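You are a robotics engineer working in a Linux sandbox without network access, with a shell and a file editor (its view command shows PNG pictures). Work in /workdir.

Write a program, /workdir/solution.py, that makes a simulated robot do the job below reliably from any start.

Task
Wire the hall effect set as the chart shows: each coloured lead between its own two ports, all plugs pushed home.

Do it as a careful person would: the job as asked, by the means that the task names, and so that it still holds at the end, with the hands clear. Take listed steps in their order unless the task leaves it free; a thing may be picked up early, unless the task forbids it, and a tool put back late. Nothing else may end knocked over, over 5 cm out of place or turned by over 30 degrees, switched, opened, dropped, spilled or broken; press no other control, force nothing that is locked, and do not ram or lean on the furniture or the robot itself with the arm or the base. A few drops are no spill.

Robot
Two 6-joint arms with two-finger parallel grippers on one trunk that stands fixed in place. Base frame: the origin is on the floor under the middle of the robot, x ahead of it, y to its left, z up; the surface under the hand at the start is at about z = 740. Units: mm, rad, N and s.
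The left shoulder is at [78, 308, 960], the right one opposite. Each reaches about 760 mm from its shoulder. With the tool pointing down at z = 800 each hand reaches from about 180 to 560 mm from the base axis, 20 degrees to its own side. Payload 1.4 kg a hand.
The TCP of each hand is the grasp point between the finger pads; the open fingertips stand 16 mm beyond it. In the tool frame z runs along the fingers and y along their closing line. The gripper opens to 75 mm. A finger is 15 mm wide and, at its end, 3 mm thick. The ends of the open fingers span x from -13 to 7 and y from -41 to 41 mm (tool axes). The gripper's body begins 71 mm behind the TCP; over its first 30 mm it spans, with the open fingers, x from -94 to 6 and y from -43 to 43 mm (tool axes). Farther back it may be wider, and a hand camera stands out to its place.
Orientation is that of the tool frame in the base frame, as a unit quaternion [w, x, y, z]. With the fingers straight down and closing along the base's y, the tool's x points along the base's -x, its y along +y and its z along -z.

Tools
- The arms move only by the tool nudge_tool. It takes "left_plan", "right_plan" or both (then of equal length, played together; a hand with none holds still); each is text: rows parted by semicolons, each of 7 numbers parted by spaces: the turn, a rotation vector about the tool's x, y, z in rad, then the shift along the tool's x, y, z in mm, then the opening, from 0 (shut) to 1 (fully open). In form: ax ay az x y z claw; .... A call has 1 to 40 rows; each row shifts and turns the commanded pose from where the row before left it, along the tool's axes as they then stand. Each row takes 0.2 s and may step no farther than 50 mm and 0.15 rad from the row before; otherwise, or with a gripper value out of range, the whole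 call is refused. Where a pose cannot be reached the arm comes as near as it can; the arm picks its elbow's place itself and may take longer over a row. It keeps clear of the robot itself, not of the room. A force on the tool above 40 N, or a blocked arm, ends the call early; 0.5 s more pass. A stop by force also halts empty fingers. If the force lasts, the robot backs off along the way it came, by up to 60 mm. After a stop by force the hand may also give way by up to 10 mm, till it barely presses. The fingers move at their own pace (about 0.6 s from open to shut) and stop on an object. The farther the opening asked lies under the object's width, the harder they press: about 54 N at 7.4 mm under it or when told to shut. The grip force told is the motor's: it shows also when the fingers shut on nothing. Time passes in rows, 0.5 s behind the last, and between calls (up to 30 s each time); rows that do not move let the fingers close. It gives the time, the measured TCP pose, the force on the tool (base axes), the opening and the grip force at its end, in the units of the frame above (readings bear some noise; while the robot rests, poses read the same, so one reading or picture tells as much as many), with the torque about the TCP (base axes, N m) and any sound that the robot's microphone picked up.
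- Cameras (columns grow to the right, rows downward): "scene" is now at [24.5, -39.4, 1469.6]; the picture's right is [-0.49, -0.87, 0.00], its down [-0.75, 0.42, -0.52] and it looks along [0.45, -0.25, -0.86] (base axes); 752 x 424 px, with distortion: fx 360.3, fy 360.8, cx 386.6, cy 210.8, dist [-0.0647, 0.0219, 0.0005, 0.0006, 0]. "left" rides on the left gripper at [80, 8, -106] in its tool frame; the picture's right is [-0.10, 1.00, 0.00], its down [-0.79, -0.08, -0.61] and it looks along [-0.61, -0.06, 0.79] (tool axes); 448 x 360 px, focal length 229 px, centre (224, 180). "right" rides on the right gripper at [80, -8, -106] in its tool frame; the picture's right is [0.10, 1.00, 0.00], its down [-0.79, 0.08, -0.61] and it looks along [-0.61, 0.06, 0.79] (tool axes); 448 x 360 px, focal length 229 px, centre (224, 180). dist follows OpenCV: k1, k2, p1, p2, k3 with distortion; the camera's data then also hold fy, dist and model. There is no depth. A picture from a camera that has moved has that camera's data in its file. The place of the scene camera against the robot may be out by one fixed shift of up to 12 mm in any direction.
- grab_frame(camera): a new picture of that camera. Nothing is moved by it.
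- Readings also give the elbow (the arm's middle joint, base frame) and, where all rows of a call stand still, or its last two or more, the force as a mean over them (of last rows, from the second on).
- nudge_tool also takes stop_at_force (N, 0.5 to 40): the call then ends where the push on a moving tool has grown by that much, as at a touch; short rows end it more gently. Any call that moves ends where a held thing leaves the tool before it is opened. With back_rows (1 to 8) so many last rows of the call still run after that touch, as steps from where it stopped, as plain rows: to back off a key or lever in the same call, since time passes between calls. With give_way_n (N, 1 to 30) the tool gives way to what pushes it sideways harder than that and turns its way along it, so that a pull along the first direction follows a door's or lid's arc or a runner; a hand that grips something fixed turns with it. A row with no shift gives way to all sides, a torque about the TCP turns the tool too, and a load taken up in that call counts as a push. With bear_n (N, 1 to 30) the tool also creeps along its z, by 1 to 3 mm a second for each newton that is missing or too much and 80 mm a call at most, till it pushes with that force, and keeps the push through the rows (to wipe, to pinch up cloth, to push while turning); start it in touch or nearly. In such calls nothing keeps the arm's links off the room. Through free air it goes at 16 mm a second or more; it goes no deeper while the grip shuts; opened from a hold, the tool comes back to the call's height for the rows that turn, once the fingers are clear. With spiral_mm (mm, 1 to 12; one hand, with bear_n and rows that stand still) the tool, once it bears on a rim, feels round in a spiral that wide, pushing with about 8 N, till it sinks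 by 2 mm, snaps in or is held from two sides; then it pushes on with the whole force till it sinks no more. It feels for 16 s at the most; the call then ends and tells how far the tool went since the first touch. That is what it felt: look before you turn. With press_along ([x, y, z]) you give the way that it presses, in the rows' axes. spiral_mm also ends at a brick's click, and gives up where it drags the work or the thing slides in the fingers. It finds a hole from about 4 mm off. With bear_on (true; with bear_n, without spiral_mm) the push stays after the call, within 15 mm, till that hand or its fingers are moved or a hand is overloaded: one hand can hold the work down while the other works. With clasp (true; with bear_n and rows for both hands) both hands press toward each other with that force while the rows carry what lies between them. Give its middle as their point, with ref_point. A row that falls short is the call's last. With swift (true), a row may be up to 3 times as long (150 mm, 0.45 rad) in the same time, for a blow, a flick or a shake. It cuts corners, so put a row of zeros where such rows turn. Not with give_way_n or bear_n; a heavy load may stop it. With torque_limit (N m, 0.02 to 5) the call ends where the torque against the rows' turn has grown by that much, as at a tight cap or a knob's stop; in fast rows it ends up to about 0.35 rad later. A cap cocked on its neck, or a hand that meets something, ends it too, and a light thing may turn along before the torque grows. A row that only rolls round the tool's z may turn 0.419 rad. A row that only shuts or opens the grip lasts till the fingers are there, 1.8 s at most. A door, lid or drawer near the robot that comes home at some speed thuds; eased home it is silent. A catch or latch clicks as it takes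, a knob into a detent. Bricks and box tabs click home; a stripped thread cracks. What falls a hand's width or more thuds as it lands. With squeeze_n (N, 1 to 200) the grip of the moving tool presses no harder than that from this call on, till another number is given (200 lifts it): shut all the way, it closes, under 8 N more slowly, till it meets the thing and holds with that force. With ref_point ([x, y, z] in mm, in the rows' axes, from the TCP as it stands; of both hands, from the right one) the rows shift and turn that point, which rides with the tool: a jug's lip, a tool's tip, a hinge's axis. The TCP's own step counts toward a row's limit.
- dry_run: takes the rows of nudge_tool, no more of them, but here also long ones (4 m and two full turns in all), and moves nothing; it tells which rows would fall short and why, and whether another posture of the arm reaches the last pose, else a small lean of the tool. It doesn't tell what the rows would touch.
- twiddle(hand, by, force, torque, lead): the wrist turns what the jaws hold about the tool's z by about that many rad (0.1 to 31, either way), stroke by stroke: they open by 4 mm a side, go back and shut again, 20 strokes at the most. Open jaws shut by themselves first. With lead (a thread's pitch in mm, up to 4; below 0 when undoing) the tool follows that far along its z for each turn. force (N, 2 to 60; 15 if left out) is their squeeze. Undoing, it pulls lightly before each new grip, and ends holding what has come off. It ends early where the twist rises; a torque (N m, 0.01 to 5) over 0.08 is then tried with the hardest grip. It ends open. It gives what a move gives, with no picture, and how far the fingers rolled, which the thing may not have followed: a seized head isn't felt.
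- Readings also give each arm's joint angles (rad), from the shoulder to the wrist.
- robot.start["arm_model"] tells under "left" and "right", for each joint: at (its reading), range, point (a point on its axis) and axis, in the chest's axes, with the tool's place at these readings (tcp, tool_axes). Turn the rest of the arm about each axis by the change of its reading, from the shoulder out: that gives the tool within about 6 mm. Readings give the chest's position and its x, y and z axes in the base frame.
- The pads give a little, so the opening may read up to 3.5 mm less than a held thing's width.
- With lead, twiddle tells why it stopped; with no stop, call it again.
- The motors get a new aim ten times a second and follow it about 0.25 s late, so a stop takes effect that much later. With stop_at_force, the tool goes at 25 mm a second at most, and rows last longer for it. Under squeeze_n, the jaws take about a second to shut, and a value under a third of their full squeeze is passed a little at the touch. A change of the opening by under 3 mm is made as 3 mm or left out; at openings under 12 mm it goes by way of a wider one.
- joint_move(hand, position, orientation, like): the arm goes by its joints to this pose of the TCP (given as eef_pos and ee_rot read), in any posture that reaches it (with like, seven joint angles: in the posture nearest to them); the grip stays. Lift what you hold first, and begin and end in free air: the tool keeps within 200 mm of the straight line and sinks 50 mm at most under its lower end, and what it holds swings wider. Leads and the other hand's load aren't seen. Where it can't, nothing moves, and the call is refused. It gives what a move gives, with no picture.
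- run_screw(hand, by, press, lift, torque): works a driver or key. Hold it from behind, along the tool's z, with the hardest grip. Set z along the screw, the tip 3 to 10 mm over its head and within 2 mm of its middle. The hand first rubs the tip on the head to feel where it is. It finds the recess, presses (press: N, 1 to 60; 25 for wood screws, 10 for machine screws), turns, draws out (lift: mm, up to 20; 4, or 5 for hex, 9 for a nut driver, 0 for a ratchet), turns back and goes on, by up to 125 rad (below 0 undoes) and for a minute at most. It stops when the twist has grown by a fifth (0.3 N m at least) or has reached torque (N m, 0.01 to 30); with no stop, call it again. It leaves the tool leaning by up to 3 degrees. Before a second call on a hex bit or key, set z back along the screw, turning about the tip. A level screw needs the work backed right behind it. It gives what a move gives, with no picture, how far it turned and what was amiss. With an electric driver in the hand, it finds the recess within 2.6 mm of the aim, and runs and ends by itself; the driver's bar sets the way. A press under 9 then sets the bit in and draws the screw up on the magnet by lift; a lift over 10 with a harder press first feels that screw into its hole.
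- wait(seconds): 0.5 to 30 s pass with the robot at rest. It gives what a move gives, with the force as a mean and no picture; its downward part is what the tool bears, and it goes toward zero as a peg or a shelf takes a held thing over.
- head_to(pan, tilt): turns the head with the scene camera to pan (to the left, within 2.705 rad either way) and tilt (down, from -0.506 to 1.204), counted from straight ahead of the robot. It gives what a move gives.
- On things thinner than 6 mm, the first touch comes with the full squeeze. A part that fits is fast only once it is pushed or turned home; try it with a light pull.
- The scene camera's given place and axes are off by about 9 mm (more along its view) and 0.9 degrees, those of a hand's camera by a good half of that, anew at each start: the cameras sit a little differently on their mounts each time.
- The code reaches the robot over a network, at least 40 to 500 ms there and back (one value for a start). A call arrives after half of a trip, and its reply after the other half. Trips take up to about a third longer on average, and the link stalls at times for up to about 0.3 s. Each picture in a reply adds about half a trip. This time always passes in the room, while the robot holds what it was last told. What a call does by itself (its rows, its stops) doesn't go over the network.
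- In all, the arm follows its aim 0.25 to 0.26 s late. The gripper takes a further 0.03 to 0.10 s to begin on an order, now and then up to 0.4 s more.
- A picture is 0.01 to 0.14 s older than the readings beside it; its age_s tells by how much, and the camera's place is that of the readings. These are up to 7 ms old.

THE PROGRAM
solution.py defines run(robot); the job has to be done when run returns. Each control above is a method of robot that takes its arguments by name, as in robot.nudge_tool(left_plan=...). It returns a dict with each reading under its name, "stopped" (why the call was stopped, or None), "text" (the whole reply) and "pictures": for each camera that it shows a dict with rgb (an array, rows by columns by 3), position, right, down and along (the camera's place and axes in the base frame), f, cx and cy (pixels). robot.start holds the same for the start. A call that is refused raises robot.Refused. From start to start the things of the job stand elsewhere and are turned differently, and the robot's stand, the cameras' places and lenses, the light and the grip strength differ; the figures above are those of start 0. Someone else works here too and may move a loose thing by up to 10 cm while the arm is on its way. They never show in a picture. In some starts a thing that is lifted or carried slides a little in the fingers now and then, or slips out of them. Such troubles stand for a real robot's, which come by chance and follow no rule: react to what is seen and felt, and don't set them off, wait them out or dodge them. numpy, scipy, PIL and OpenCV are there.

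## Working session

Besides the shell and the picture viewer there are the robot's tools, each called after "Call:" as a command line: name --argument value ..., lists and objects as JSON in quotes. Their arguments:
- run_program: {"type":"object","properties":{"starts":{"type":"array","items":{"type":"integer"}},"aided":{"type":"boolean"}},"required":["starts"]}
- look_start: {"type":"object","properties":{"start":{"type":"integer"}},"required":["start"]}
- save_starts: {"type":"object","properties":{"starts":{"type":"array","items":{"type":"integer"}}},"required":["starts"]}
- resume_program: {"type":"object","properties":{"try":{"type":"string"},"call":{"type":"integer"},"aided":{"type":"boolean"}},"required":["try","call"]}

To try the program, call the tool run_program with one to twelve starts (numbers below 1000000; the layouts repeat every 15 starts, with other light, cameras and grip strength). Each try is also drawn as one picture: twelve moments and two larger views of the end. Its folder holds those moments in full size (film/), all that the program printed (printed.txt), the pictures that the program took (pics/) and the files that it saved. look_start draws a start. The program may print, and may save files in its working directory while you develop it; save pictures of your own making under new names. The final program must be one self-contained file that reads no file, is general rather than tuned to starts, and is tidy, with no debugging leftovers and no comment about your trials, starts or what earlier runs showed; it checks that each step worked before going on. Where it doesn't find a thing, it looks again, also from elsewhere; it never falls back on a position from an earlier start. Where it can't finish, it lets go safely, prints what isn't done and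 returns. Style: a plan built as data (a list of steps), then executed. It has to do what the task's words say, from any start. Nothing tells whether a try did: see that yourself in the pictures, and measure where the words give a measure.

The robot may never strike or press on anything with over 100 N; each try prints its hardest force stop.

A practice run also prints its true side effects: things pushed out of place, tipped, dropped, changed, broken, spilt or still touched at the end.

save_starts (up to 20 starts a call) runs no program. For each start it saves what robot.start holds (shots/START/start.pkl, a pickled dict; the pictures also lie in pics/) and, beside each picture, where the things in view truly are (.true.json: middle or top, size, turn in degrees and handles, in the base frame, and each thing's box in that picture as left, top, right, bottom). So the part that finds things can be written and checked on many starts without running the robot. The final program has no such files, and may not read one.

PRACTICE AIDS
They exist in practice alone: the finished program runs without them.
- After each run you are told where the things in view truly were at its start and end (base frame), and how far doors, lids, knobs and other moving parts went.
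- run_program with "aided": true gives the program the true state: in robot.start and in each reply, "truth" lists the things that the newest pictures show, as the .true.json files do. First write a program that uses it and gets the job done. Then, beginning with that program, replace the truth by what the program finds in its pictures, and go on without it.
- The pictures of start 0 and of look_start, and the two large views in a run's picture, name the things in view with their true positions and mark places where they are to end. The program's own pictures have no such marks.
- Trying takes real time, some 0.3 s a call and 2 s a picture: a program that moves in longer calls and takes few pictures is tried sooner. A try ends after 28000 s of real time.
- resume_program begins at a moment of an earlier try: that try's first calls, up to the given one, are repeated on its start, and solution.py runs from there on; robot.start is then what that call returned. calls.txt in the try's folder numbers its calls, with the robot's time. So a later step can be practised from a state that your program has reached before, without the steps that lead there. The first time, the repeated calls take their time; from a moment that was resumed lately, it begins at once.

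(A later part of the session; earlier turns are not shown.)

```bash
cd /workdir; cat src/g_job.py
```

```text
# ---------------------------------------------------------------- the job

HEAD_TILT = 0.92
CARRY_HEIGHT = 85.0           # of the tool over the table
PIN_WAY = ((-26, 25), (-12, 25), (-7, 0))              # depth and height of a pin that goes over any cord in front of its port
SEATING_FORCES, PULLING_FORCES = (14, 17, 20, 22, 24), (7, 9, 12, 15, 19)
WIGGLE, WIDE_WIGGLE = (0.028, 0.028), (0.1, 0.03)      # rad, up and down and to the sides
GIVE = 0.33                   # mm by which the readings run ahead of the pin for each newton
SAG = 0.0009                  # rad by which the pin dips for each newton
SAFE_RISK = 4.5
TRIES_FOR_LEAD, TRIES_FOR_PORT, PASSES = 14, 7, 3


class Job:
    """The steps of the wiring, and what is known between them."""

    def __init__(self, robot):
        self.robot = robot
        self.arms = [Arm(robot, side) for side in ("left", "right")]
        self.arms[0].other, self.arms[1].other = self.arms[::-1]
        self.bench = self.chart = self.head = self.seen = None
        self.grip = self.held = None      # the grip at work, and the pose in the tool frame of what it holds
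        self.pan, self.order = 0.0, list(COLOURS)
        self.filled = {}                  # the colour in each port whose plug has snapped in
        self.standing = {}                # the grip and roll for each port whose plug is in but not yet home
        self.inspected = False
        self.freed = set()                # leads that were lifted clear of the others
        self.mishaps, self.laid = [], []  # the pieces at which a grip has failed, and the places where plugs were laid

    @property
    def arm(self):
        return self.grip.arm

    def open_ports(self, colour=None):
        return [port for port in (self.chart[colour] if colour else range(len(PORTS))) if port not in self.filled]

    def anchors(self, colour):
        """Where a lead's cord leaves those of its plugs that are home."""
        return [PORTS[port] + AHEAD * (BOOT_END - SLEEVE_END) for port in self.chart[colour] if port in self.filled]

    # looking at the bench

    def park(self):
        """Takes the empty hands up and out of the scene camera's view."""
        for arm in self.arms:
            if np.abs(arm.joints - arm.parked).max() > 0.25:
                low = self.bench is not None and arm.tool[2, 3] < 130
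                up = [shifted(arm.tool, UP * (130 - arm.tool[2, 3]) - AHEAD * 20)] if low else []
                arm.move(*(up if arm.route(up) is not None else []), arm.parked, speed=235, rest=0)

    def scene_views(self):
        """Pictures of the bench in its frame: first the usual one, then with the head turned elsewhere."""
        self.park()
        for pan, tilt in ((0, 0), (0.3, 0.05), (-0.3, 0.05), (0, -0.15), (0, 0.2)):
            wanted = [self.pan + pan, HEAD_TILT + tilt]
            if self.head != wanted:
                self.robot.head_to(pan=wanted[0], tilt=wanted[1])
                self.head = wanted
            view = View(self.robot.grab_frame(camera="scene")["pictures"]["scene"])
            bench, fit = find_bench(view, self.bench)
            if fit > (0.8 if self.bench is None else 0.6):
                yield view.moved(inverse(bench) @ view.frame), bench

    def find_set(self):
        for view, bench in self.scene_views():
            self.chart = read_chart(view)
            if self.chart:
                self.bench, self.pan = bench, math.atan2(bench[1, 3], bench[0, 3])
                for arm in self.arms:
                    arm.calibration.bench = bench
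                return
        raise Trouble("the three boxes and their chart are not seen clearly")

    def calibrate(self, arm):
        """Looks at the sockets from poses like those of the work, until the arm knows where it is."""
        self.park()
        arm.calibration.errors[BENCH] = arm.other.calibration.errors[BENCH]
        out, good, way_in = arm.outward, 0, UP * 60
        for number in range(12):
            back, inner = max(-170, 365 - arm.bench[0, 3]), out * 20 - arm.bench[1, 3]
            x, y, z, yaw, tilt, roll, opening = [
                (back, out * 156, 110, 0, 0.8, 0, 75), (back + 30, inner + out * 40, 80, -out * 0.3, 0.7, 0, 75),
                (back, inner, 65, out * 0.5, 0.45, 0, 24), (-80, inner + out * 20, 65, 0, 0.5, out * 0.4, 12),
                (-80, out * 270, 65, 0, 0.55, 0, 24), (back, out * 300, 65, -out * 0.6, 0.45, 0, 24)][number % 6]
            tool = pose([x, y, z], turn([-roll, 0, 0]) @ hand_rotation(yaw, tilt))
            if number >= 6 and good >= 4:
                return
            if (good or z > 70) and arm.can_move(shifted(tool, way_in), tool):
                arm.opening = opening
                arm.move(shifted(tool, way_in), tool)
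                arm.look(self.open_ports())
                good, way_in = good + (len(arm.sockets) >= 3), UP * 0
        if good < 3:
            raise Trouble(f"the {arm.side} hand's camera does not find the sockets")

    def failures(self, piece):
        return sum(other.colour == piece.colour and np.linalg.norm(other.position - piece.position) < 20 for other in self.mishaps)

    def survey(self, colour):
        """Surveys the table, also from elsewhere while no plug of a colour is seen; gives the pieces by which its lead can be taken."""
        plugs, surveys = [], []
        for view, _ in self.scene_views():
            surveys.append(Survey(view))
            plugs = sorted(surveys[-1].plugs(colour), key=lambda plug: 0.12 * self.failures(plug) - plug.score)
            if plugs:
                break
        if not surveys:
            raise Trouble("the three boxes are not seen")
        self.seen, plugs = surveys[-1 if plugs else 0], plugs[:len(self.open_ports(colour))]
        return plugs + self.seen.cords(colour, plugs, self.anchors(colour))

    # choosing

    def grips(self, pieces):
        """All ways to take one of the pieces, the best first."""
        found = []
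        for piece, arm, backward in itertools.product(pieces, self.arms, (False, True)):
            for tilt in CORD_TILTS if piece.lead else PLUG_TILTS:
                grip = Grip(arm, piece, tilt, backward)
                if grip.is_possible(self.filled):
                    grip.risk = copy.copy(grip).avoid(self.seen.view, self.seen.shares, 3.0) + 5 * self.failures(piece)
                    grip.cost += grip.risk + 8 * max(0.7 - piece.score, 0)
                    found.append(grip)
        return sorted(found, key=lambda grip: grip.cost)

    def deliveries(self, grips, ports):
        """Pairs of a grip and a port that its arm can take the plug to, the best first."""
        found = []
        for grip, port in itertools.product(grips, ports):
            reach = None if grip.backward or grip.piece.lead else roll_for(grip.arm, grip.held(), port)
            if reach:
                found.append((grip.cost + reach[1] + np.linalg.norm(PORTS[port] - grip.piece.position) / 150, grip, port))
        return [(grip, port) for _, grip, port in sorted(found, key=lambda option: option[0])]

    def places(self, colour, port, allowed):
        """Free places, the best first, from which an arm could take a plug to a port."""
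        distance = np.mean([arm.bench[0, 3] for arm in self.arms])
        options = grid(np.arange(max(365 - distance, MAT_FRONT + 70), -104, 15.0), np.arange(-360, 361, 15.0), [0, -0.45, 0.45, -1, 1])
        points = np.c_[options[:, :2], [SLEEVE_RADIUS] * len(options)]
        ahead = yaw_rotations(options[:, 2])[:, :, 0]
        costs = (sum(self.seen.crowding(colour, points + ahead * along) * weight for along, weight in ((-22, 10), (-6, 22), (12, 10)))
                 + np.linalg.norm(points - PORTS[port], axis=1) / 200 + np.abs(options[:, 2])
                 + np.maximum(395 - distance - options[:, 0], 0) / 40 + np.maximum(options[:, 0] + 135, 0) / 30
                 + sum(0.6 * (np.linalg.norm(points - place.position, axis=1) < 35) for place in self.laid if place.colour == colour))
        takers = [(arm, tilt) for arm in self.arms for tilt in (0.5, 0.6)
                  if roll_for(arm, Grip(arm, Plug(colour, points[0], 0), tilt).held(), port)]
        for k in np.argsort(costs)[:len(costs) // 2]:
            place = Plug(colour, points[k], options[k, 2])
            if allowed(place) and any(Grip(arm, Plug(colour, points[k] - LEFT * arm.outward * 30 + AHEAD * 10, place.yaw), tilt)
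                                      .is_possible(self.filled) for arm, tilt in takers):
                yield place

    def settings_down(self, grip, port):
        """The grip as it would stand with its plug laid at one free place or another, the best first.

        A cord that is held too near its plugged end for any of them is taken toward them as far as it goes.
        """
        piece, anchors = grip.piece, self.anchors(grip.piece.colour)

        def at(place):
            laid = piece.laid(place)
            return grip.moved_to(laid.at(tethered(laid.position, laid, anchors)))

        def allowed(place, short):
            down = at(place)
            return (np.linalg.norm((down.piece.plug().position - place.position)[:2]) < short
                    and np.linalg.norm(down.piece.position - piece.position) > 25 and down.is_possible(self.filled))
        for short in (15, 300) if piece.lead else (1,):
            yield from map(at, self.places(piece.colour, port, lambda place: allowed(place, short)))

    def plan_lift(self, grip, ports):
        """Actions that lift a lead clear by one plug, lay the other where it can be taken, and deliver or set down the first."""
        colour, arm = grip.piece.colour, grip.arm
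        port = next((port for _, port in self.deliveries([grip], ports)), None)
        if port is None:
            port, other = sorted(ports, key=lambda p: -arm.outward * PORTS[p, 1])
            ends = [(down.piece.position, (self.set_down, down)) for down in itertools.islice(self.settings_down(grip, port), 0, 30, 6)]
        else:
            other = next(p for p in ports if p != port)
            ends = [(PORTS[port], (self.insert, port))]
        for end, last in ends:
            def allowed(place):
                offset = apply(inverse(place.frame), end)
                return (abs(offset[1]) > 70 and np.linalg.norm(offset) < 280 and abs(place.yaw) < 0.5
                        and all(arm.solve(tool) is not None for tool in laying_path(grip, place, end)))
            for tail in itertools.islice(self.places(colour, other, allowed), 0, 40, 4):
                path = laying_path(grip, tail, end)
                if arm.can_move(*path):
                    return [(self.pick, grip), (self.lift_out, path), last]
        return None

    def plan_shift(self, grip, ports):
        """Actions that bring a plug, held by itself or by its cord, to where it can be taken to its port."""
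        port = min(ports, key=lambda port: np.linalg.norm(PORTS[port] - grip.piece.position))
        for down in itertools.islice(self.settings_down(grip, port), 0, 16, 4):
            if grip.arm.can_move(down.tool(120), down.tool()):
                return [(self.pick, grip), (self.draw_out if grip.piece.lead else self.set_down, down)]
        return None

    def next_actions(self, colour):
        """What to do next for a lead, as a list of actions with their arguments."""
        ports = self.open_ports(colour)
        for port in set(ports) & set(self.standing):
            return [(self.reseat, port)]
        grips = self.grips(self.survey(colour))
        direct = self.deliveries(grips, ports)
        choices = [(grip, port) for grip, port in direct if grip.risk < SAFE_RISK]
        if len(ports) == 2:
            both = [(a, p) for a, p in choices if any(b.piece is not a.piece and q != p for b, q in choices)]
            far = any(np.linalg.norm(PORTS[port] - grip.piece.position) > 260 for grip, port in both[:1])
            tangled = far or self.seen.touches(colour, set(self.filled.values()))
            choices = (both or choices) if colour in self.freed else ([] if tangled else both)
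        for grip, port in choices[:6]:
            if grip.arm.can_move(grip.tool(120), grip.tool()):
                return [(self.pick, grip), (self.insert, port)]
        served = dict(reversed(direct))
        for grip in sorted(grips, key=lambda grip: grip.cost - 1.5 * (grip in served))[:16]:
            if grip.arm.can_move(grip.tool(120), grip.tool()):
                if len(ports) == 1 and grip in served:
                    return [(self.pick, grip), (self.insert, served[grip])]
                actions = len(ports) == 2 and not grip.piece.lead and self.plan_lift(grip, ports) or self.plan_shift(grip, ports)
                if actions:
                    return actions
        raise Trouble(f"no hand can take the {colour} lead" if grips else f"no part of the {colour} lead is seen within reach")

    # handling a lead

    def pick(self, grip):
        """Takes a lying plug or cord: looks at it from above, sets the fingertips on the table beside it, and closes."""
        self.grip, self.held, self.inspected = grip, None, False
        arm, expected, daring = grip.arm, grip.piece, SAFE_RISK + 4 * self.failures(grip.piece)
        self.mishaps.append(expected)
        arm.opening = 25.0
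        arm.move(grip.tool(120), grip.tool(50))
        view, hidden = arm.look(self.open_ports())
        shares = table_shares(view, 61, hidden)
        seen = expected.seen_in(view, shares[expected.colour])
        if seen is None:
            self.mishaps.append(expected)
            raise Trouble(f"the {expected} is not there")
        grip.piece = seen
        grip.risk = grip.avoid(view, shares, 2.0)
        if grip.risk > daring:
            raise Trouble(f"the {grip.piece} lies too close to another cord")
        if not grip.is_possible(self.filled):
            raise Trouble(f"the {grip.piece} cannot be taken as it lies")
        arm.opening = grip.opening
        arm.move(shifted(grip.tool(32), -heading(grip.piece.yaw + math.pi * grip.backward) * 3), grip.tool(15), speed=120)
        self.touch_table(grip)
        touch, self.held = (arm.q, arm.taken_up), grip.held(arm.tool)
        arm.grip(0)
        width = arm.width
        if not expected.widths[0] < width < expected.widths[1]:
            arm.grip(grip.opening)
            raise Trouble(f"the fingers closed to {width} mm on the {grip.piece}")
        arm.learn_table(*touch)
        arm.move(shifted(arm.tool, UP * 22), speed=100, rest=0)
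        self.mishaps.pop()

    def touch_table(self, grip):
        self.arm.move(grip.tool(2), speed=50, rest=0)
        with contextlib.suppress(Trouble):
            self.arm.press([grip.tool()], -UP, 2.5, FINGER_TIP * [1, 0, 1])

    def is_holding(self):
        return self.held is not None and self.arm.opening == 0 and self.arm.width > self.grip.piece.widths[0] / 2

    def bring(self, *waypoints, speed, rest=1):
        """Moves what the hand holds, and checks that it is still there and that no cord holds the hand back."""
        self.arm.move(*waypoints, speed=speed, rest=rest)
        if not self.is_holding():
            raise Trouble(f"the {self.grip.piece.name} has left the fingers")
        short = np.linalg.norm(difference(self.arm.tool, waypoints[-1])[:3])
        if short > 14:
            raise Trouble(f"the hand is held back by {short:.0f} mm")

    def rising(self):
        """The waypoint, if one is needed, that takes the hand up over the other leads.

        A plug also goes backward and dips its pin, so that a cord which lies on the pin slides off.
        """
        tool, options = self.arm.tool, ((25, 0.45), (25, 0), (0, 0))
        for back, dip in options[2 if self.grip.piece.lead else self.grip.backward:] if tool[2, 3] < CARRY_HEIGHT else []:
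            up = tool @ self.held @ pose(-AHEAD * back, turn(LEFT * dip)) @ inverse(self.held)
            up[2, 3] = CARRY_HEIGHT
            if hand_is_clear(up, 11, []) and self.arm.can_move(up):
                return [up]
        return []

    def lift_out(self, path):
        """Lifts the held lead until it hangs free, then lays it down along a path."""
        self.bring(*self.rising(), *raising_path(self.arm, self.arm.tool), path[0], speed=170, rest=4)
        self.arm.move(*path[1:], speed=150, rest=0)
        self.freed.add(self.grip.piece.colour)

    def draw_out(self, grip):
        """Lifts the held cord until its plug hangs free, and lets it down so that the plug comes to lie ahead of the hand."""
        arm, cord = self.arm, grip.piece
        hanging = [shifted(arm.tool, UP * (cord.lead + 15)), shifted(grip.tool(cord.lead + 35), heading(cord.yaw) * (cord.trail + 10))]
        hanging = [pose(tethered(tool[:3, 3], cord, self.anchors(cord.colour)), tool[:3, :3]) for tool in hanging]
        hanging = [tool for tool in hanging if arm.solve(tool) is not None and hand_is_clear(tool, 0, self.filled)]
        self.bring(*(hanging or [grip.tool(CARRY_HEIGHT)]), speed=150, rest=3)
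        self.bring(grip.tool(10), speed=110)
        self.release(grip)

    def set_down(self, grip):
        """Lays what the hand holds on the table."""
        self.bring(*self.rising(), grip.tool(CARRY_HEIGHT - 15), grip.tool(14), speed=170)
        self.touch_table(grip)
        self.release(grip)

    def release(self, grip):
        self.arm.grip(grip.opening)
        self.arm.move(grip.tool(35), speed=120, rest=0)
        self.laid.append(grip.piece.plug())

    def insert(self, port):
        """Brings the held plug's pin to a port, feels for the hole and pushes the plug home; lays it down anew if that fails."""
        arm, taken, misses, bias = self.arm, self.held, [], np.zeros(2)
        reach = roll_for(arm, taken, port)
        if reach:
            self.approach(port, reach[0])
        for number in range(TRIES_FOR_PORT):
            reach = reach and self.look_at_plug(taken, 0.41 * (number > 1)) and roll_for(arm, self.held, port)
            if not reach:
                break
            roll, as_taken = reach[0], (arm.tool[:3, :3] @ (apply(self.held, PIN) - apply(taken, PIN)))[1:]
            shift = likeliest_shift([(0.0, 1.0), (as_taken, 0.4 / (1 + np.sum(as_taken ** 2) / 16))], misses)
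            self.bring(*(aimed(self.held, port, roll, depth, shift + bias + [0, over]) for depth, over in PIN_WAY), speed=70)
            arm.move(aimed(self.held, port, roll, 3, shift + bias), speed=45, rest=0)
            touched = self.pin_in(port)[1:]
            bias += 0.7 * np.clip(shift - touched, -5, 5) * (np.abs(shift - touched) > 1.2)
            if self.sinks_in(port, roll):
                self.standing[port] = (self.grip, roll)
                if self.seat(port, (3,)):
                    return
                self.approach(port, roll)
            else:
                misses.append(touched)
                arm.relax()
                self.bring(shifted(arm.tool, -AHEAD * 18), aimed(self.held, port, roll, -27), speed=90)
        self.set_down(next(self.settings_down(self.grip, port), self.grip))
        raise Trouble(f"the plug did not go into port {PORT_NAMES[port]} as it was held")

    def reseat(self, port):
        """Grips anew a plug that stands in a port short of home, and pushes it home, or takes it out and inserts it again."""
        self.park()
        (self.grip, roll), self.inspected = self.standing[port], False
        arm, self.held = self.arm, self.grip.held() @ pose(UP * 3)
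        around = aimed(self.held, port, roll, PIN_DEPTH - 4)
        arm.opening = 23.0
        arm.move(shifted(around, [-30, 0, 90]), shifted(around, turn([roll, 0, 0]) @ [-8, 0, 32]))
        arm.move(around, speed=70)
        arm.grip(0)
        if arm.width < Plug.widths[0]:
            del self.standing[port]
            self.let_go(roll)
            raise Trouble(f"no plug stands in port {PORT_NAMES[port]}")
        arm.sounds.clear()
        if not self.seat(port, PULLING_FORCES):
            self.insert(port)

    def approach(self, port, roll):
        before = aimed(self.held, port, roll, -27)
        self.bring(*self.rising(), shifted(before, [-18, 0, 45]), before, speed=190)

    def look_at_plug(self, taken, least_fit):
        """Looks at the sockets and at how the plug now sits in the fingers; false if that is unclear or they have lost its sleeve."""
        view, hidden = self.arm.look(self.open_ports(), empty=False)
        ground = np.median(view.rgb[table_mask(view, hidden)], axis=0)
        seen, fit = fit_held_plug(view.moved(self.arm.mount), ground, self.grip.piece.colour, taken)
        self.held = seen if fit > 0.26 else taken
        return self.arm.width > Plug.widths[0] and max(fit, 0) >= least_fit

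    def pin_in(self, port):
        """Where the tip of the held plug's pin is, from the mouth of a port."""
        return apply(self.arm.tool @ self.held, PIN) - PORTS[port]

    def shove(self, port, roll, force, wiggle=None):
        """Pushes the held plug toward a port (below 0: pulls it), perhaps wiggling it; gives how deep its pin then is."""
        leans = [(0, 0), *(wiggle * heading(angle)[:2] for angle in np.arange(9) * math.pi / 4), (0, 0)] if wiggle else [(0, 0)]
        (depth, *shift), way = self.pin_in(port), np.sign(force)
        try:
            self.arm.press([aimed(self.held, port, roll, depth + 3 * way, shift, (pitch - SAG * force, yaw)) for pitch, yaw in leans],
                           AHEAD * way, abs(force), apply(self.held, PIN))
        except Trouble:
            force = 3 * way
        return self.pin_in(port)[0] - GIVE * force

    def sinks_in(self, port, roll):
        """Whether the pin meets something and then gives way to a push, as it does in the hole and not on the box's front."""
        self.arm.sounds.clear()
        first = self.shove(port, roll, 3)
        if first > 11:
            return False
        depth = self.shove(port, roll, 11)
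        if 0.4 < depth - first < 2.5 and depth < 8:
            depth = self.shove(port, roll, 13, WIDE_WIGGLE)
        return depth - first > 2.5 or depth > 8 or self.arm.has_heard("snap")

    def seat(self, port, pulls):
        """Pushes a plug home (true) or, if it does not snap in, pulls it out again (false); lets go of one that does neither."""
        _, roll = self.standing[port]
        home = self.push_home(port, roll)
        if not home and self.pull_out(port, roll, pulls):
            del self.standing[port]
            return False
        if home:
            self.filled[port] = self.standing.pop(port)[0].piece.colour
        self.let_go(roll)
        if not home:
            raise Trouble(f"the plug stands in port {PORT_NAMES[port]} short of home")
        return True

    def push_home(self, port, roll):
        """Pushes harder and harder until the plug snaps in, and then once more; gives whether it did."""
        for force in SEATING_FORCES:
            self.shove(port, roll, force, WIGGLE)
            if self.arm.has_heard("snap"):
                self.shove(port, roll, min(force + 3, 20))
                return True
        return False

    def pull_out(self, port, roll, forces):
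        """Pulls harder and harder until the hand comes away; gives whether it did so with the plug."""
        self.arm.relax()
        start = self.pin_in(port)[0]
        for force in forces:
            if self.shove(port, roll, -force, WIGGLE) < start - 12:
                self.arm.relax()
                return self.is_holding()
        return False

    def let_go(self, roll):
        self.held = None
        self.arm.relax()
        self.arm.grip(23.0)
        self.arm.move(shifted(self.arm.tool, turn([roll, 0, 0]) @ [-14, 0, 32]), speed=100, rest=0)

    def recover(self):
        """Puts what a hand still holds back where it lay, where no cord was taut, and opens the fingers."""
        if self.is_holding() and all(grip is not self.grip for grip, _ in self.standing.values()):
            self.mishaps.append(self.grip.piece)
            with contextlib.suppress(Trouble):
                self.set_down(self.grip)
        if self.grip and self.arm.opening == 0:
            self.arm.grip(22.0)

    # the steps of the plan

    def choose_order(self):
        """Orders the leads: those whose plugs lie nearest to the boxes, and would be covered by the others, come first."""
        for view, _ in itertools.islice(self.scene_views(), 1):
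            survey = Survey(view)
            self.order.sort(key=lambda colour: -min([plug.position[0] for plug in survey.plugs(colour)[:2]], default=-500))

    def wire(self, rank):
        """Works on a lead until both its plugs are home."""
        colour = self.order[rank]
        for _ in range(TRIES_FOR_LEAD):
            if not self.open_ports(colour):
                return
            try:
                for action, argument in self.next_actions(colour):
                    action(argument)
            except Trouble as trouble:
                print(f"{colour} lead: {trouble}")
                self.recover()

    def inspect(self):
        """Looks along the row of ports with the hands' cameras; a port whose socket shows has lost its plug."""
        for arm in [] if self.inspected else self.arms:
            self.park()
            for y in (225, 70):
                tool = pose([max(-150, 365 - arm.bench[0, 3]), arm.outward * y, 120], hand_rotation(0, 0.75))
                if arm.can_move(tool):
                    arm.opening = FULL_OPENING
                    arm.move(tool)
                    arm.look(list(range(len(PORTS))))
                    for port in set(arm.sockets) & set(self.filled):
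                        print(f"{self.filled.pop(port)} lead: its plug has come out of port {PORT_NAMES[port]}")
        self.inspected = True

    def report(self):
        if self.chart is None:
            print("Not done: no lead is wired.")
        for colour in COLOURS if self.chart else []:
            for port in self.open_ports(colour):
                print(f"Not done: the {colour} lead is not plugged into port {PORT_NAMES[port]}.")
```

```bash
cd /workdir; cat src/a_geometry.py src/b_view.py src/c_bench.py
```

```text
import contextlib
import copy
import itertools
import math

import cv2
import numpy as np
from scipy import ndimage
from scipy.optimize import least_squares

# ---------------------------------------------------------------- geometry


def turn(vector):
    """Rotation matrix of a rotation vector."""
    return cv2.Rodrigues(np.asarray(vector, float))[0]


def turn_vector(matrix):
    """Rotation vector of a rotation matrix (turns below half a circle)."""
    skew = np.array([matrix[2, 1] - matrix[1, 2], matrix[0, 2] - matrix[2, 0], matrix[1, 0] - matrix[0, 1]]) / 2
    size = np.linalg.norm(skew)
    return skew * (math.atan2(size, (np.trace(matrix) - 1) / 2) / size if size > 1e-12 else 1.0)


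def pose(position, rotation=None):
    result = np.eye(4)
    result[:3, 3] = position
    if rotation is not None:
        result[:3, :3] = rotation
    return result


def inverse(frame):
    return pose(-frame[:3, :3].T @ frame[:3, 3], frame[:3, :3].T)


def apply(frame, points):
    return np.asarray(points, float) @ frame[:3, :3].T + frame[:3, 3]


def shifted(frame, shift):
    return pose(frame[:3, 3] + shift, frame[:3, :3])


def small_pose(six):
    return pose(six[:3], turn(six[3:]))


def difference(to, start):
    """Shift and turn, in base axes, that lead from one pose to another."""
    return np.r_[to[:3, 3] - start[:3, 3], turn_vector(to[:3, :3] @ start[:3, :3].T)]


def between(start, to, share):
    step = difference(to, start) * share
    return pose(start[:3, 3] + step[:3], turn(step[3:]) @ start[:3, :3])


def unit(vector):
    return np.asarray(vector, float) / np.linalg.norm(vector)


def heading(yaw):
    return np.array([math.cos(yaw), math.sin(yaw), 0.0])


def wrap(angle):
    return (angle + math.pi) % (2 * math.pi) - math.pi


def hand_rotation(yaw, tilt):
    """Fingers down, leaning by tilt toward the heading yaw, and closing across it."""
    return turn([0, 0, yaw]) @ turn([0, -tilt, 0]) @ np.diag([-1.0, 1.0, -1.0])


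def yaw_rotations(yaws):
    cos, sin, zero = np.cos(yaws), np.sin(yaws), np.zeros_like(yaws)
    return np.stack([cos, -sin, zero, sin, cos, zero, zero, zero, zero + 1], axis=-1).reshape(-1, 3, 3)


def grid(*axes):
    return np.stack(np.meshgrid(*axes, indexing="ij"), axis=-1).reshape(-1, len(axes))


def from_quaternion(quaternion):
    w, *vector = unit(quaternion)
    size = np.linalg.norm(vector)
    return turn(np.array(vector) / max(size, 1e-12) * 2 * math.atan2(size, w))


def to_quaternion(matrix):
    vector = cv2.Rodrigues(matrix)[0].ravel()
    angle = np.linalg.norm(vector)
    return [math.cos(angle / 2), *(float(v) for v in vector / max(angle, 1e-12) * math.sin(angle / 2))]


# ---------------------------------------------------------------- pictures


def camera_pose(picture):
    u, _, vt = np.linalg.svd(np.array([picture["right"], picture["down"], picture["along"]], float).T)
    return pose(picture["position"], u @ vt)


class View:
    """A picture with the best known pose of its camera."""

    def __init__(self, picture, frame=None):
        self.rgb = np.asarray(picture["rgb"], np.float32)
        self.grey = self.rgb.mean(axis=2)
        self.frame = camera_pose(picture) if frame is None else frame
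        self.focal = np.array([picture["f"], picture.get("fy", picture["f"])], float)
        self.centre = np.array([picture["cx"], picture["cy"]], float) - 0.5
        self.dist = np.array(picture.get("dist", np.zeros(5)), float)

    def moved(self, frame):
        """The same picture with another pose of its camera."""
        other = copy.copy(self)
        other.frame = frame
        return other

    def distort(self, flat):
        k1, k2, p1, p2, k3 = self.dist
        x, y = flat[..., 0], flat[..., 1]
        r2 = np.minimum(x * x + y * y, 2.5)
        radial = 1 + r2 * (k1 + r2 * (k2 + r2 * k3))
        return np.stack([x * radial + 2 * p1 * x * y + p2 * (r2 + 2 * x * x),
                         y * radial + 2 * p2 * x * y + p1 * (r2 + 2 * y * y)], axis=-1)

    def project(self, points):
        local = apply(inverse(self.frame), points)
        flat = local[..., :2] / np.maximum(local[..., 2:], 1e-3)
        return (self.distort(flat) if self.dist.any() else flat) * self.focal + self.centre

    def rays(self, pixels):
        wanted = (np.asarray(pixels, float) - self.centre) / self.focal
        flat = wanted.copy()
        for _ in range(8 if self.dist.any() else 0):
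            flat += wanted - self.distort(flat)
        return np.concatenate([flat, np.ones_like(flat[..., :1])], axis=-1) @ self.frame[:3, :3].T

    def on_plane(self, pixels, point, normal):
        rays, eye = self.rays(pixels), self.frame[:3, 3]
        return eye + rays * (np.dot(np.asarray(point) - eye, normal) / (rays @ np.asarray(normal, float)))[..., None]

    def sees(self, pixels, margin=0):
        height, width = self.grey.shape
        return np.all((pixels >= margin) & (pixels <= np.array([width, height]) - 1 - margin), axis=-1)


def sample(image, pixels, outside=0.0):
    """Interpolated values of an image at an array of pixels."""
    flat = np.clip(pixels, -1e4, 1e4).astype(np.float32).reshape(-1, 2)
    block = np.resize(flat, (-(-len(flat) // 256), 256, 2))
    values = cv2.remap(image, block, None, cv2.INTER_LINEAR, borderMode=cv2.BORDER_CONSTANT, borderValue=[float(outside)] * 4)
    return values.reshape((-1,) + image.shape[2:])[:len(flat)].reshape(pixels.shape[:-1] + image.shape[2:])


def plane_grid(origin, across, down, columns, rows):
    """Points origin + column * across + row * down, as an array of rows by columns."""
    return origin + np.asarray(columns)[None, :, None] * across + np.asarray(rows)[:, None, None] * down


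def peaks(score, least, apart):
    """Rows and columns of the local maxima above least, the best first."""
    found = np.argwhere((score == ndimage.maximum_filter(score, size=apart)) & (score > least))
    return found[np.argsort(-score[tuple(found.T)])]


def peak_offset(score, row, column):
    """Where between the cells a maximum lies, as (rows, columns)."""
    offsets = []
    for line, at in ((score[:, column], row), (score[row], column)):
        bend = 2 * line[at] - line[at - 1] - line[at + 1] if 0 < at < len(line) - 1 else 0
        offsets.append((line[at + 1] - line[at - 1]) / (2 * bend) if bend > 1e-9 else 0.0)
    return np.array(offsets)


def correlate(image, pattern, mask, grain=1.0):
    """Normalised correlation with a pattern under a mask, at each place of the image."""
    mask = (mask / mask.sum()).astype(np.float32)
    pattern = pattern - (pattern * mask).sum()
    pattern = (pattern * mask / math.sqrt((pattern ** 2 * mask).sum())).astype(np.float32)
    image = image - image.mean()
    spread = cv2.filter2D(image * image, -1, mask) - cv2.filter2D(image, -1, mask) ** 2
    return cv2.filter2D(image, -1, pattern) / np.sqrt(np.maximum(spread, 0) + grain ** 2)


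# ---------------------------------------------------------------- the set in pictures

# The bench frame has its origin on the table under the middle of the three boxes' fronts; x points into the boxes.
TABLE_HEIGHT, BOX_HEIGHT, BOX_DEPTH, ROW_END, PORT_HEIGHT = 740.0, 70.0, 100.0, 325.0, 35.0
MAT_END, MAT_FRONT = 425.0, -335.0
PORT_NAMES = ["GUARD", "OUT+", "OUT-", "SHIELD", "1", "2", "3", "4", "PROBE", "HI", "LO", "FIELD"]
PORTS = np.array([[0, y, PORT_HEIGHT] for y in (290, 245, 200, 112.5, 67.5, 22.5, -22.5, -67.5, -112.5, -200, -245, -290)])
ON_STAGE = np.abs(PORTS[:, 1]) < 150          # light rings on the dark stage; the others are dark on cream
AHEAD, LEFT, UP = np.eye(3)


def level_pose(x, y, z, yaw):
    return pose([x, y, z], turn([0, 0, yaw]))


def box_probes():
    """Points on and around the three boxes, and how light each should look."""
    stage, sides = np.arange(-140, 141, 20.0), np.r_[np.arange(170, 321, 15.0), np.arange(-320, -169, 15.0)]
    patches = [(grid([5, 50, 95], stage[np.abs(stage) > 45], [BOX_HEIGHT]), -0.8),
               (grid([0], stage, [6, 20]), -1.0),
               (grid([5, 13, 55], sides, [BOX_HEIGHT]), 1.2),
               (grid([25, 45, 75, 95], [-320, -170, 170, 320], [BOX_HEIGHT]), 1.2),
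               (grid([0], sides, [8, 20, 64]), 0.2),
               (grid([-7], stage, [0]), -0.1),
               (grid([106], sides, [BOX_HEIGHT]), 0.0),
               (grid([5, 25, 45, 75, 95], [-330, 330], [BOX_HEIGHT]), 0.0),
               (grid([25, 45, 75], [-160, -150, 150, 160], [BOX_HEIGHT]), -0.3)]
    return np.vstack([points for points, _ in patches]), np.concatenate([[light] * len(points) for points, light in patches])


def find_bench(view, near=None):
    """The bench frame in the frame of a scene picture, and how well the boxes fit there (1 at best)."""
    probes, lights = box_probes()
    lights = unit(lights - lights.mean())
    steps = np.linspace(-1, 1, 5)
    tries = grid(np.arange(400, 701, 20.0), np.arange(-260, 261, 20.0), np.arange(-0.3, 0.31, 0.075))
    if near is not None:
        tries = np.r_[near[:2, 3], math.atan2(near[1, 0], near[0, 0])] + grid(steps * 20, steps * 20, steps * 0.03)
    for blur, span in ((5, 14.0), (3, 6.0), (1.7, 2.5), (1.3, 1.0), (1.3, 0.0)):
        points = probes @ yaw_rotations(tries[:, 2]).transpose(0, 2, 1) + np.c_[tries[:, :2], [TABLE_HEIGHT] * len(tries)][:, None]
        values = sample(cv2.GaussianBlur(view.grey, (0, 0), blur), view.project(points), view.grey.mean())
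        scores = values @ lights / (values.std(axis=1) * math.sqrt(len(lights)) + 30)
        x, y, yaw = tries[scores.argmax()]
        tries = grid(x + steps * span, y + steps * span, yaw + steps * span / 250)
    return level_pose(x, y, TABLE_HEIGHT, yaw), scores.max()


def socket_pattern(on_stage, scale):
    """How a socket looks at so many cells a millimetre, and the cells that count."""
    steps = np.arange(-int(10.5 * scale), int(10.5 * scale) + 1) / scale
    radius = np.hypot(*np.meshgrid(steps, steps))
    ring, hole = (1 / (1 + np.exp((radius - size) / 0.45)) for size in (7.0, 2.5))
    return ring - hole if on_stage else -ring, radius < 10


def socket_candidates(view):
    """Pixels that look like sockets, each with whether it is of the stage's kind."""
    face = plane_grid(UP * PORT_HEIGHT, -LEFT, -UP, np.arange(-400, 400.0), np.arange(-75, 75.0))
    pixels = view.project(face)
    image = sample(view.grey, pixels)
    found = []
    for on_stage in (False, True):
        score = correlate(image, *socket_pattern(on_stage, 1), grain=4.0)
        found += [(pixels[row, column], on_stage) for row, column in peaks(score, 0.7, 9)[:14]]
    return found


def locate_socket(view, pixel, on_stage, hidden):
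    """The exact pixel of a socket near a pixel, or None where it is not seen whole."""
    steps = np.arange(-42, 43) / 3
    middle = view.on_plane(pixel, np.zeros(3), AHEAD)
    pixels = view.project(plane_grid(middle, -LEFT, -UP, steps, steps))
    rim = pixels[18:67:4, 18:67:4]
    if not view.sees(rim).all() or sample(hidden, rim, 1.0).mean() > 0.04:
        return None
    score = correlate(sample(view.grey, pixels), *socket_pattern(on_stage, 3), grain=4.0)[33:52, 33:52]
    row, column = np.unravel_index(score.argmax(), score.shape)
    down, right = (np.array([row, column]) + peak_offset(score, row, column) - 9) / 3
    return view.project(middle - UP * down - LEFT * right) if score.max() > 0.82 else None


def find_sockets(view, hidden, ports, doubt):
    """Pixels of those of the ports that a hand's picture shows, if its camera is turned by up to doubt rad."""
    found = socket_candidates(view)
    if not found or not ports:
        return {}
    eye, ports = view.frame[:3, 3], np.array(ports)
    seen = view.rays(np.array([pixel for pixel, _ in found]))
    seen /= np.linalg.norm(seen, axis=1, keepdims=True)
    distance = np.linalg.norm(PORTS[ports] - eye, axis=1)
    wanted = (PORTS[ports] - eye) / distance[:, None]
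    alike = np.array([[on_stage == ON_STAGE[port] for port in ports] for _, on_stage in found])
    pairs = np.argwhere(alike & (np.linalg.norm(seen[:, None] - wanted, axis=2) < doubt))
    best, matches, twist = 0.0, [], np.eye(3)
    for (a, i), (b, j) in itertools.combinations_with_replacement(pairs.tolist(), 2):
        if (a == b) != (i == j):
            continue
        u, _, vt = np.linalg.svd(wanted[[i, j]].T @ seen[[a, b]] + 1e-3 * np.eye(3))
        rotation = u @ np.diag([1, 1, np.linalg.det(u @ vt)]) @ vt
        misses = np.where(alike, np.linalg.norm((seen @ rotation.T)[:, None] - wanted, axis=2) * distance, 99)
        near = np.flatnonzero(misses.min(axis=0) < 4 + 30 * doubt)
        score = np.sum(1 - misses.min(axis=0)[near] / 25) - 0.8 * (np.linalg.norm(turn_vector(rotation)) / doubt) ** 2
        if score > best:
            best, matches, twist = score, [(ports[k], found[misses[:, k].argmin()][0]) for k in near], rotation
    turned = view.moved(pose(eye, twist @ view.frame[:3, :3]))
    exact = {int(port): locate_socket(turned, pixel, ON_STAGE[port], hidden) for port, pixel in matches}
    return {port: pixel for port, pixel in exact.items() if pixel is not None}


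# A finger as convex parts; each point is tool x, distance out from the pad, tool z.
FINGER_TIP = np.array([6.0, 1.2, 16.0])
FINGER_END = np.array([[6, 0, 16], [6, 2.4, 16], [-5, 0, 16], [-5, 2.4, 16], [-29, 0, -12], [-29, 6, -12], [6, 0, -12], [6, 7, -12.0]])
FINGER_ROOT = np.array([[-29, 0, -12], [-29, 6, -12], [6, 0, -12], [6, 7, -12], [7, 24, -53], [6, 25, -64], [6, 0, -64], [-66, 0, -64.0]])
PALM = grid([-94.0, 6], [-43.0, 43], [-101.0, -62])


def on_finger(points, opening, way):
    """Points of the finger model in the tool frame; way is 1 or -1, the finger's side."""
    return (points + LEFT * opening / 2) * [1, way, 1]


def outline_mask(view, parts, scale=1, corner=(0, 0), size=None):
    """Where convex parts cover the picture, or a window of it drawn scale times as fine."""
    mask = np.zeros(size or view.grey.shape, np.uint8)
    for points in parts:
        pixels = np.clip((view.project(points) - corner + 0.5) * scale - 0.5, -5e3, 5e3)
        cv2.fillConvexPoly(mask, cv2.convexHull(np.round(pixels * 16).astype(np.int32)), 1, shift=4)
    return mask.astype(np.float32)


def hand_mask(view, opening):
    """Where the gripper hides the picture; the view's frame is the camera's pose on the tool."""
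    fingers = [on_finger(part, opening, way) for part in (FINGER_END, FINGER_ROOT) for way in (-1, 1)]
    return outline_mask(view, fingers + [PALM])


def find_fingertips(view, opening, reach):
    """Pixels of the fingertips that stand out clearly; the view's frame is the camera's pose on the tool."""
    tips = {}
    for way in (-1, 1):
        expected = view.project(on_finger(FINGER_TIP, opening, way))
        column, row = np.round(expected).astype(int)
        shape = outline_mask(view, [on_finger(FINGER_END, opening, way)], 4, (column - 9, row - 5), (80, 76))
        shape = cv2.GaussianBlur(cv2.resize(shape, (19, 20), interpolation=cv2.INTER_AREA), (0, 0), 0.6)
        window = np.log(view.grey[row - 5 - reach:row + 15 + reach, column - 9 - reach:column + 10 + reach] + 25)
        score = cv2.matchTemplate(window, -shape, cv2.TM_CCOEFF_NORMED)
        down, right = np.unravel_index(score.argmax(), score.shape)
        if score.max() > 0.9 and 0 < min(down, right) and max(down, right) < 2 * reach:
            tips[way] = expected + (np.array([down, right]) + peak_offset(score, down, right) - reach)[::-1]
    return tips
```

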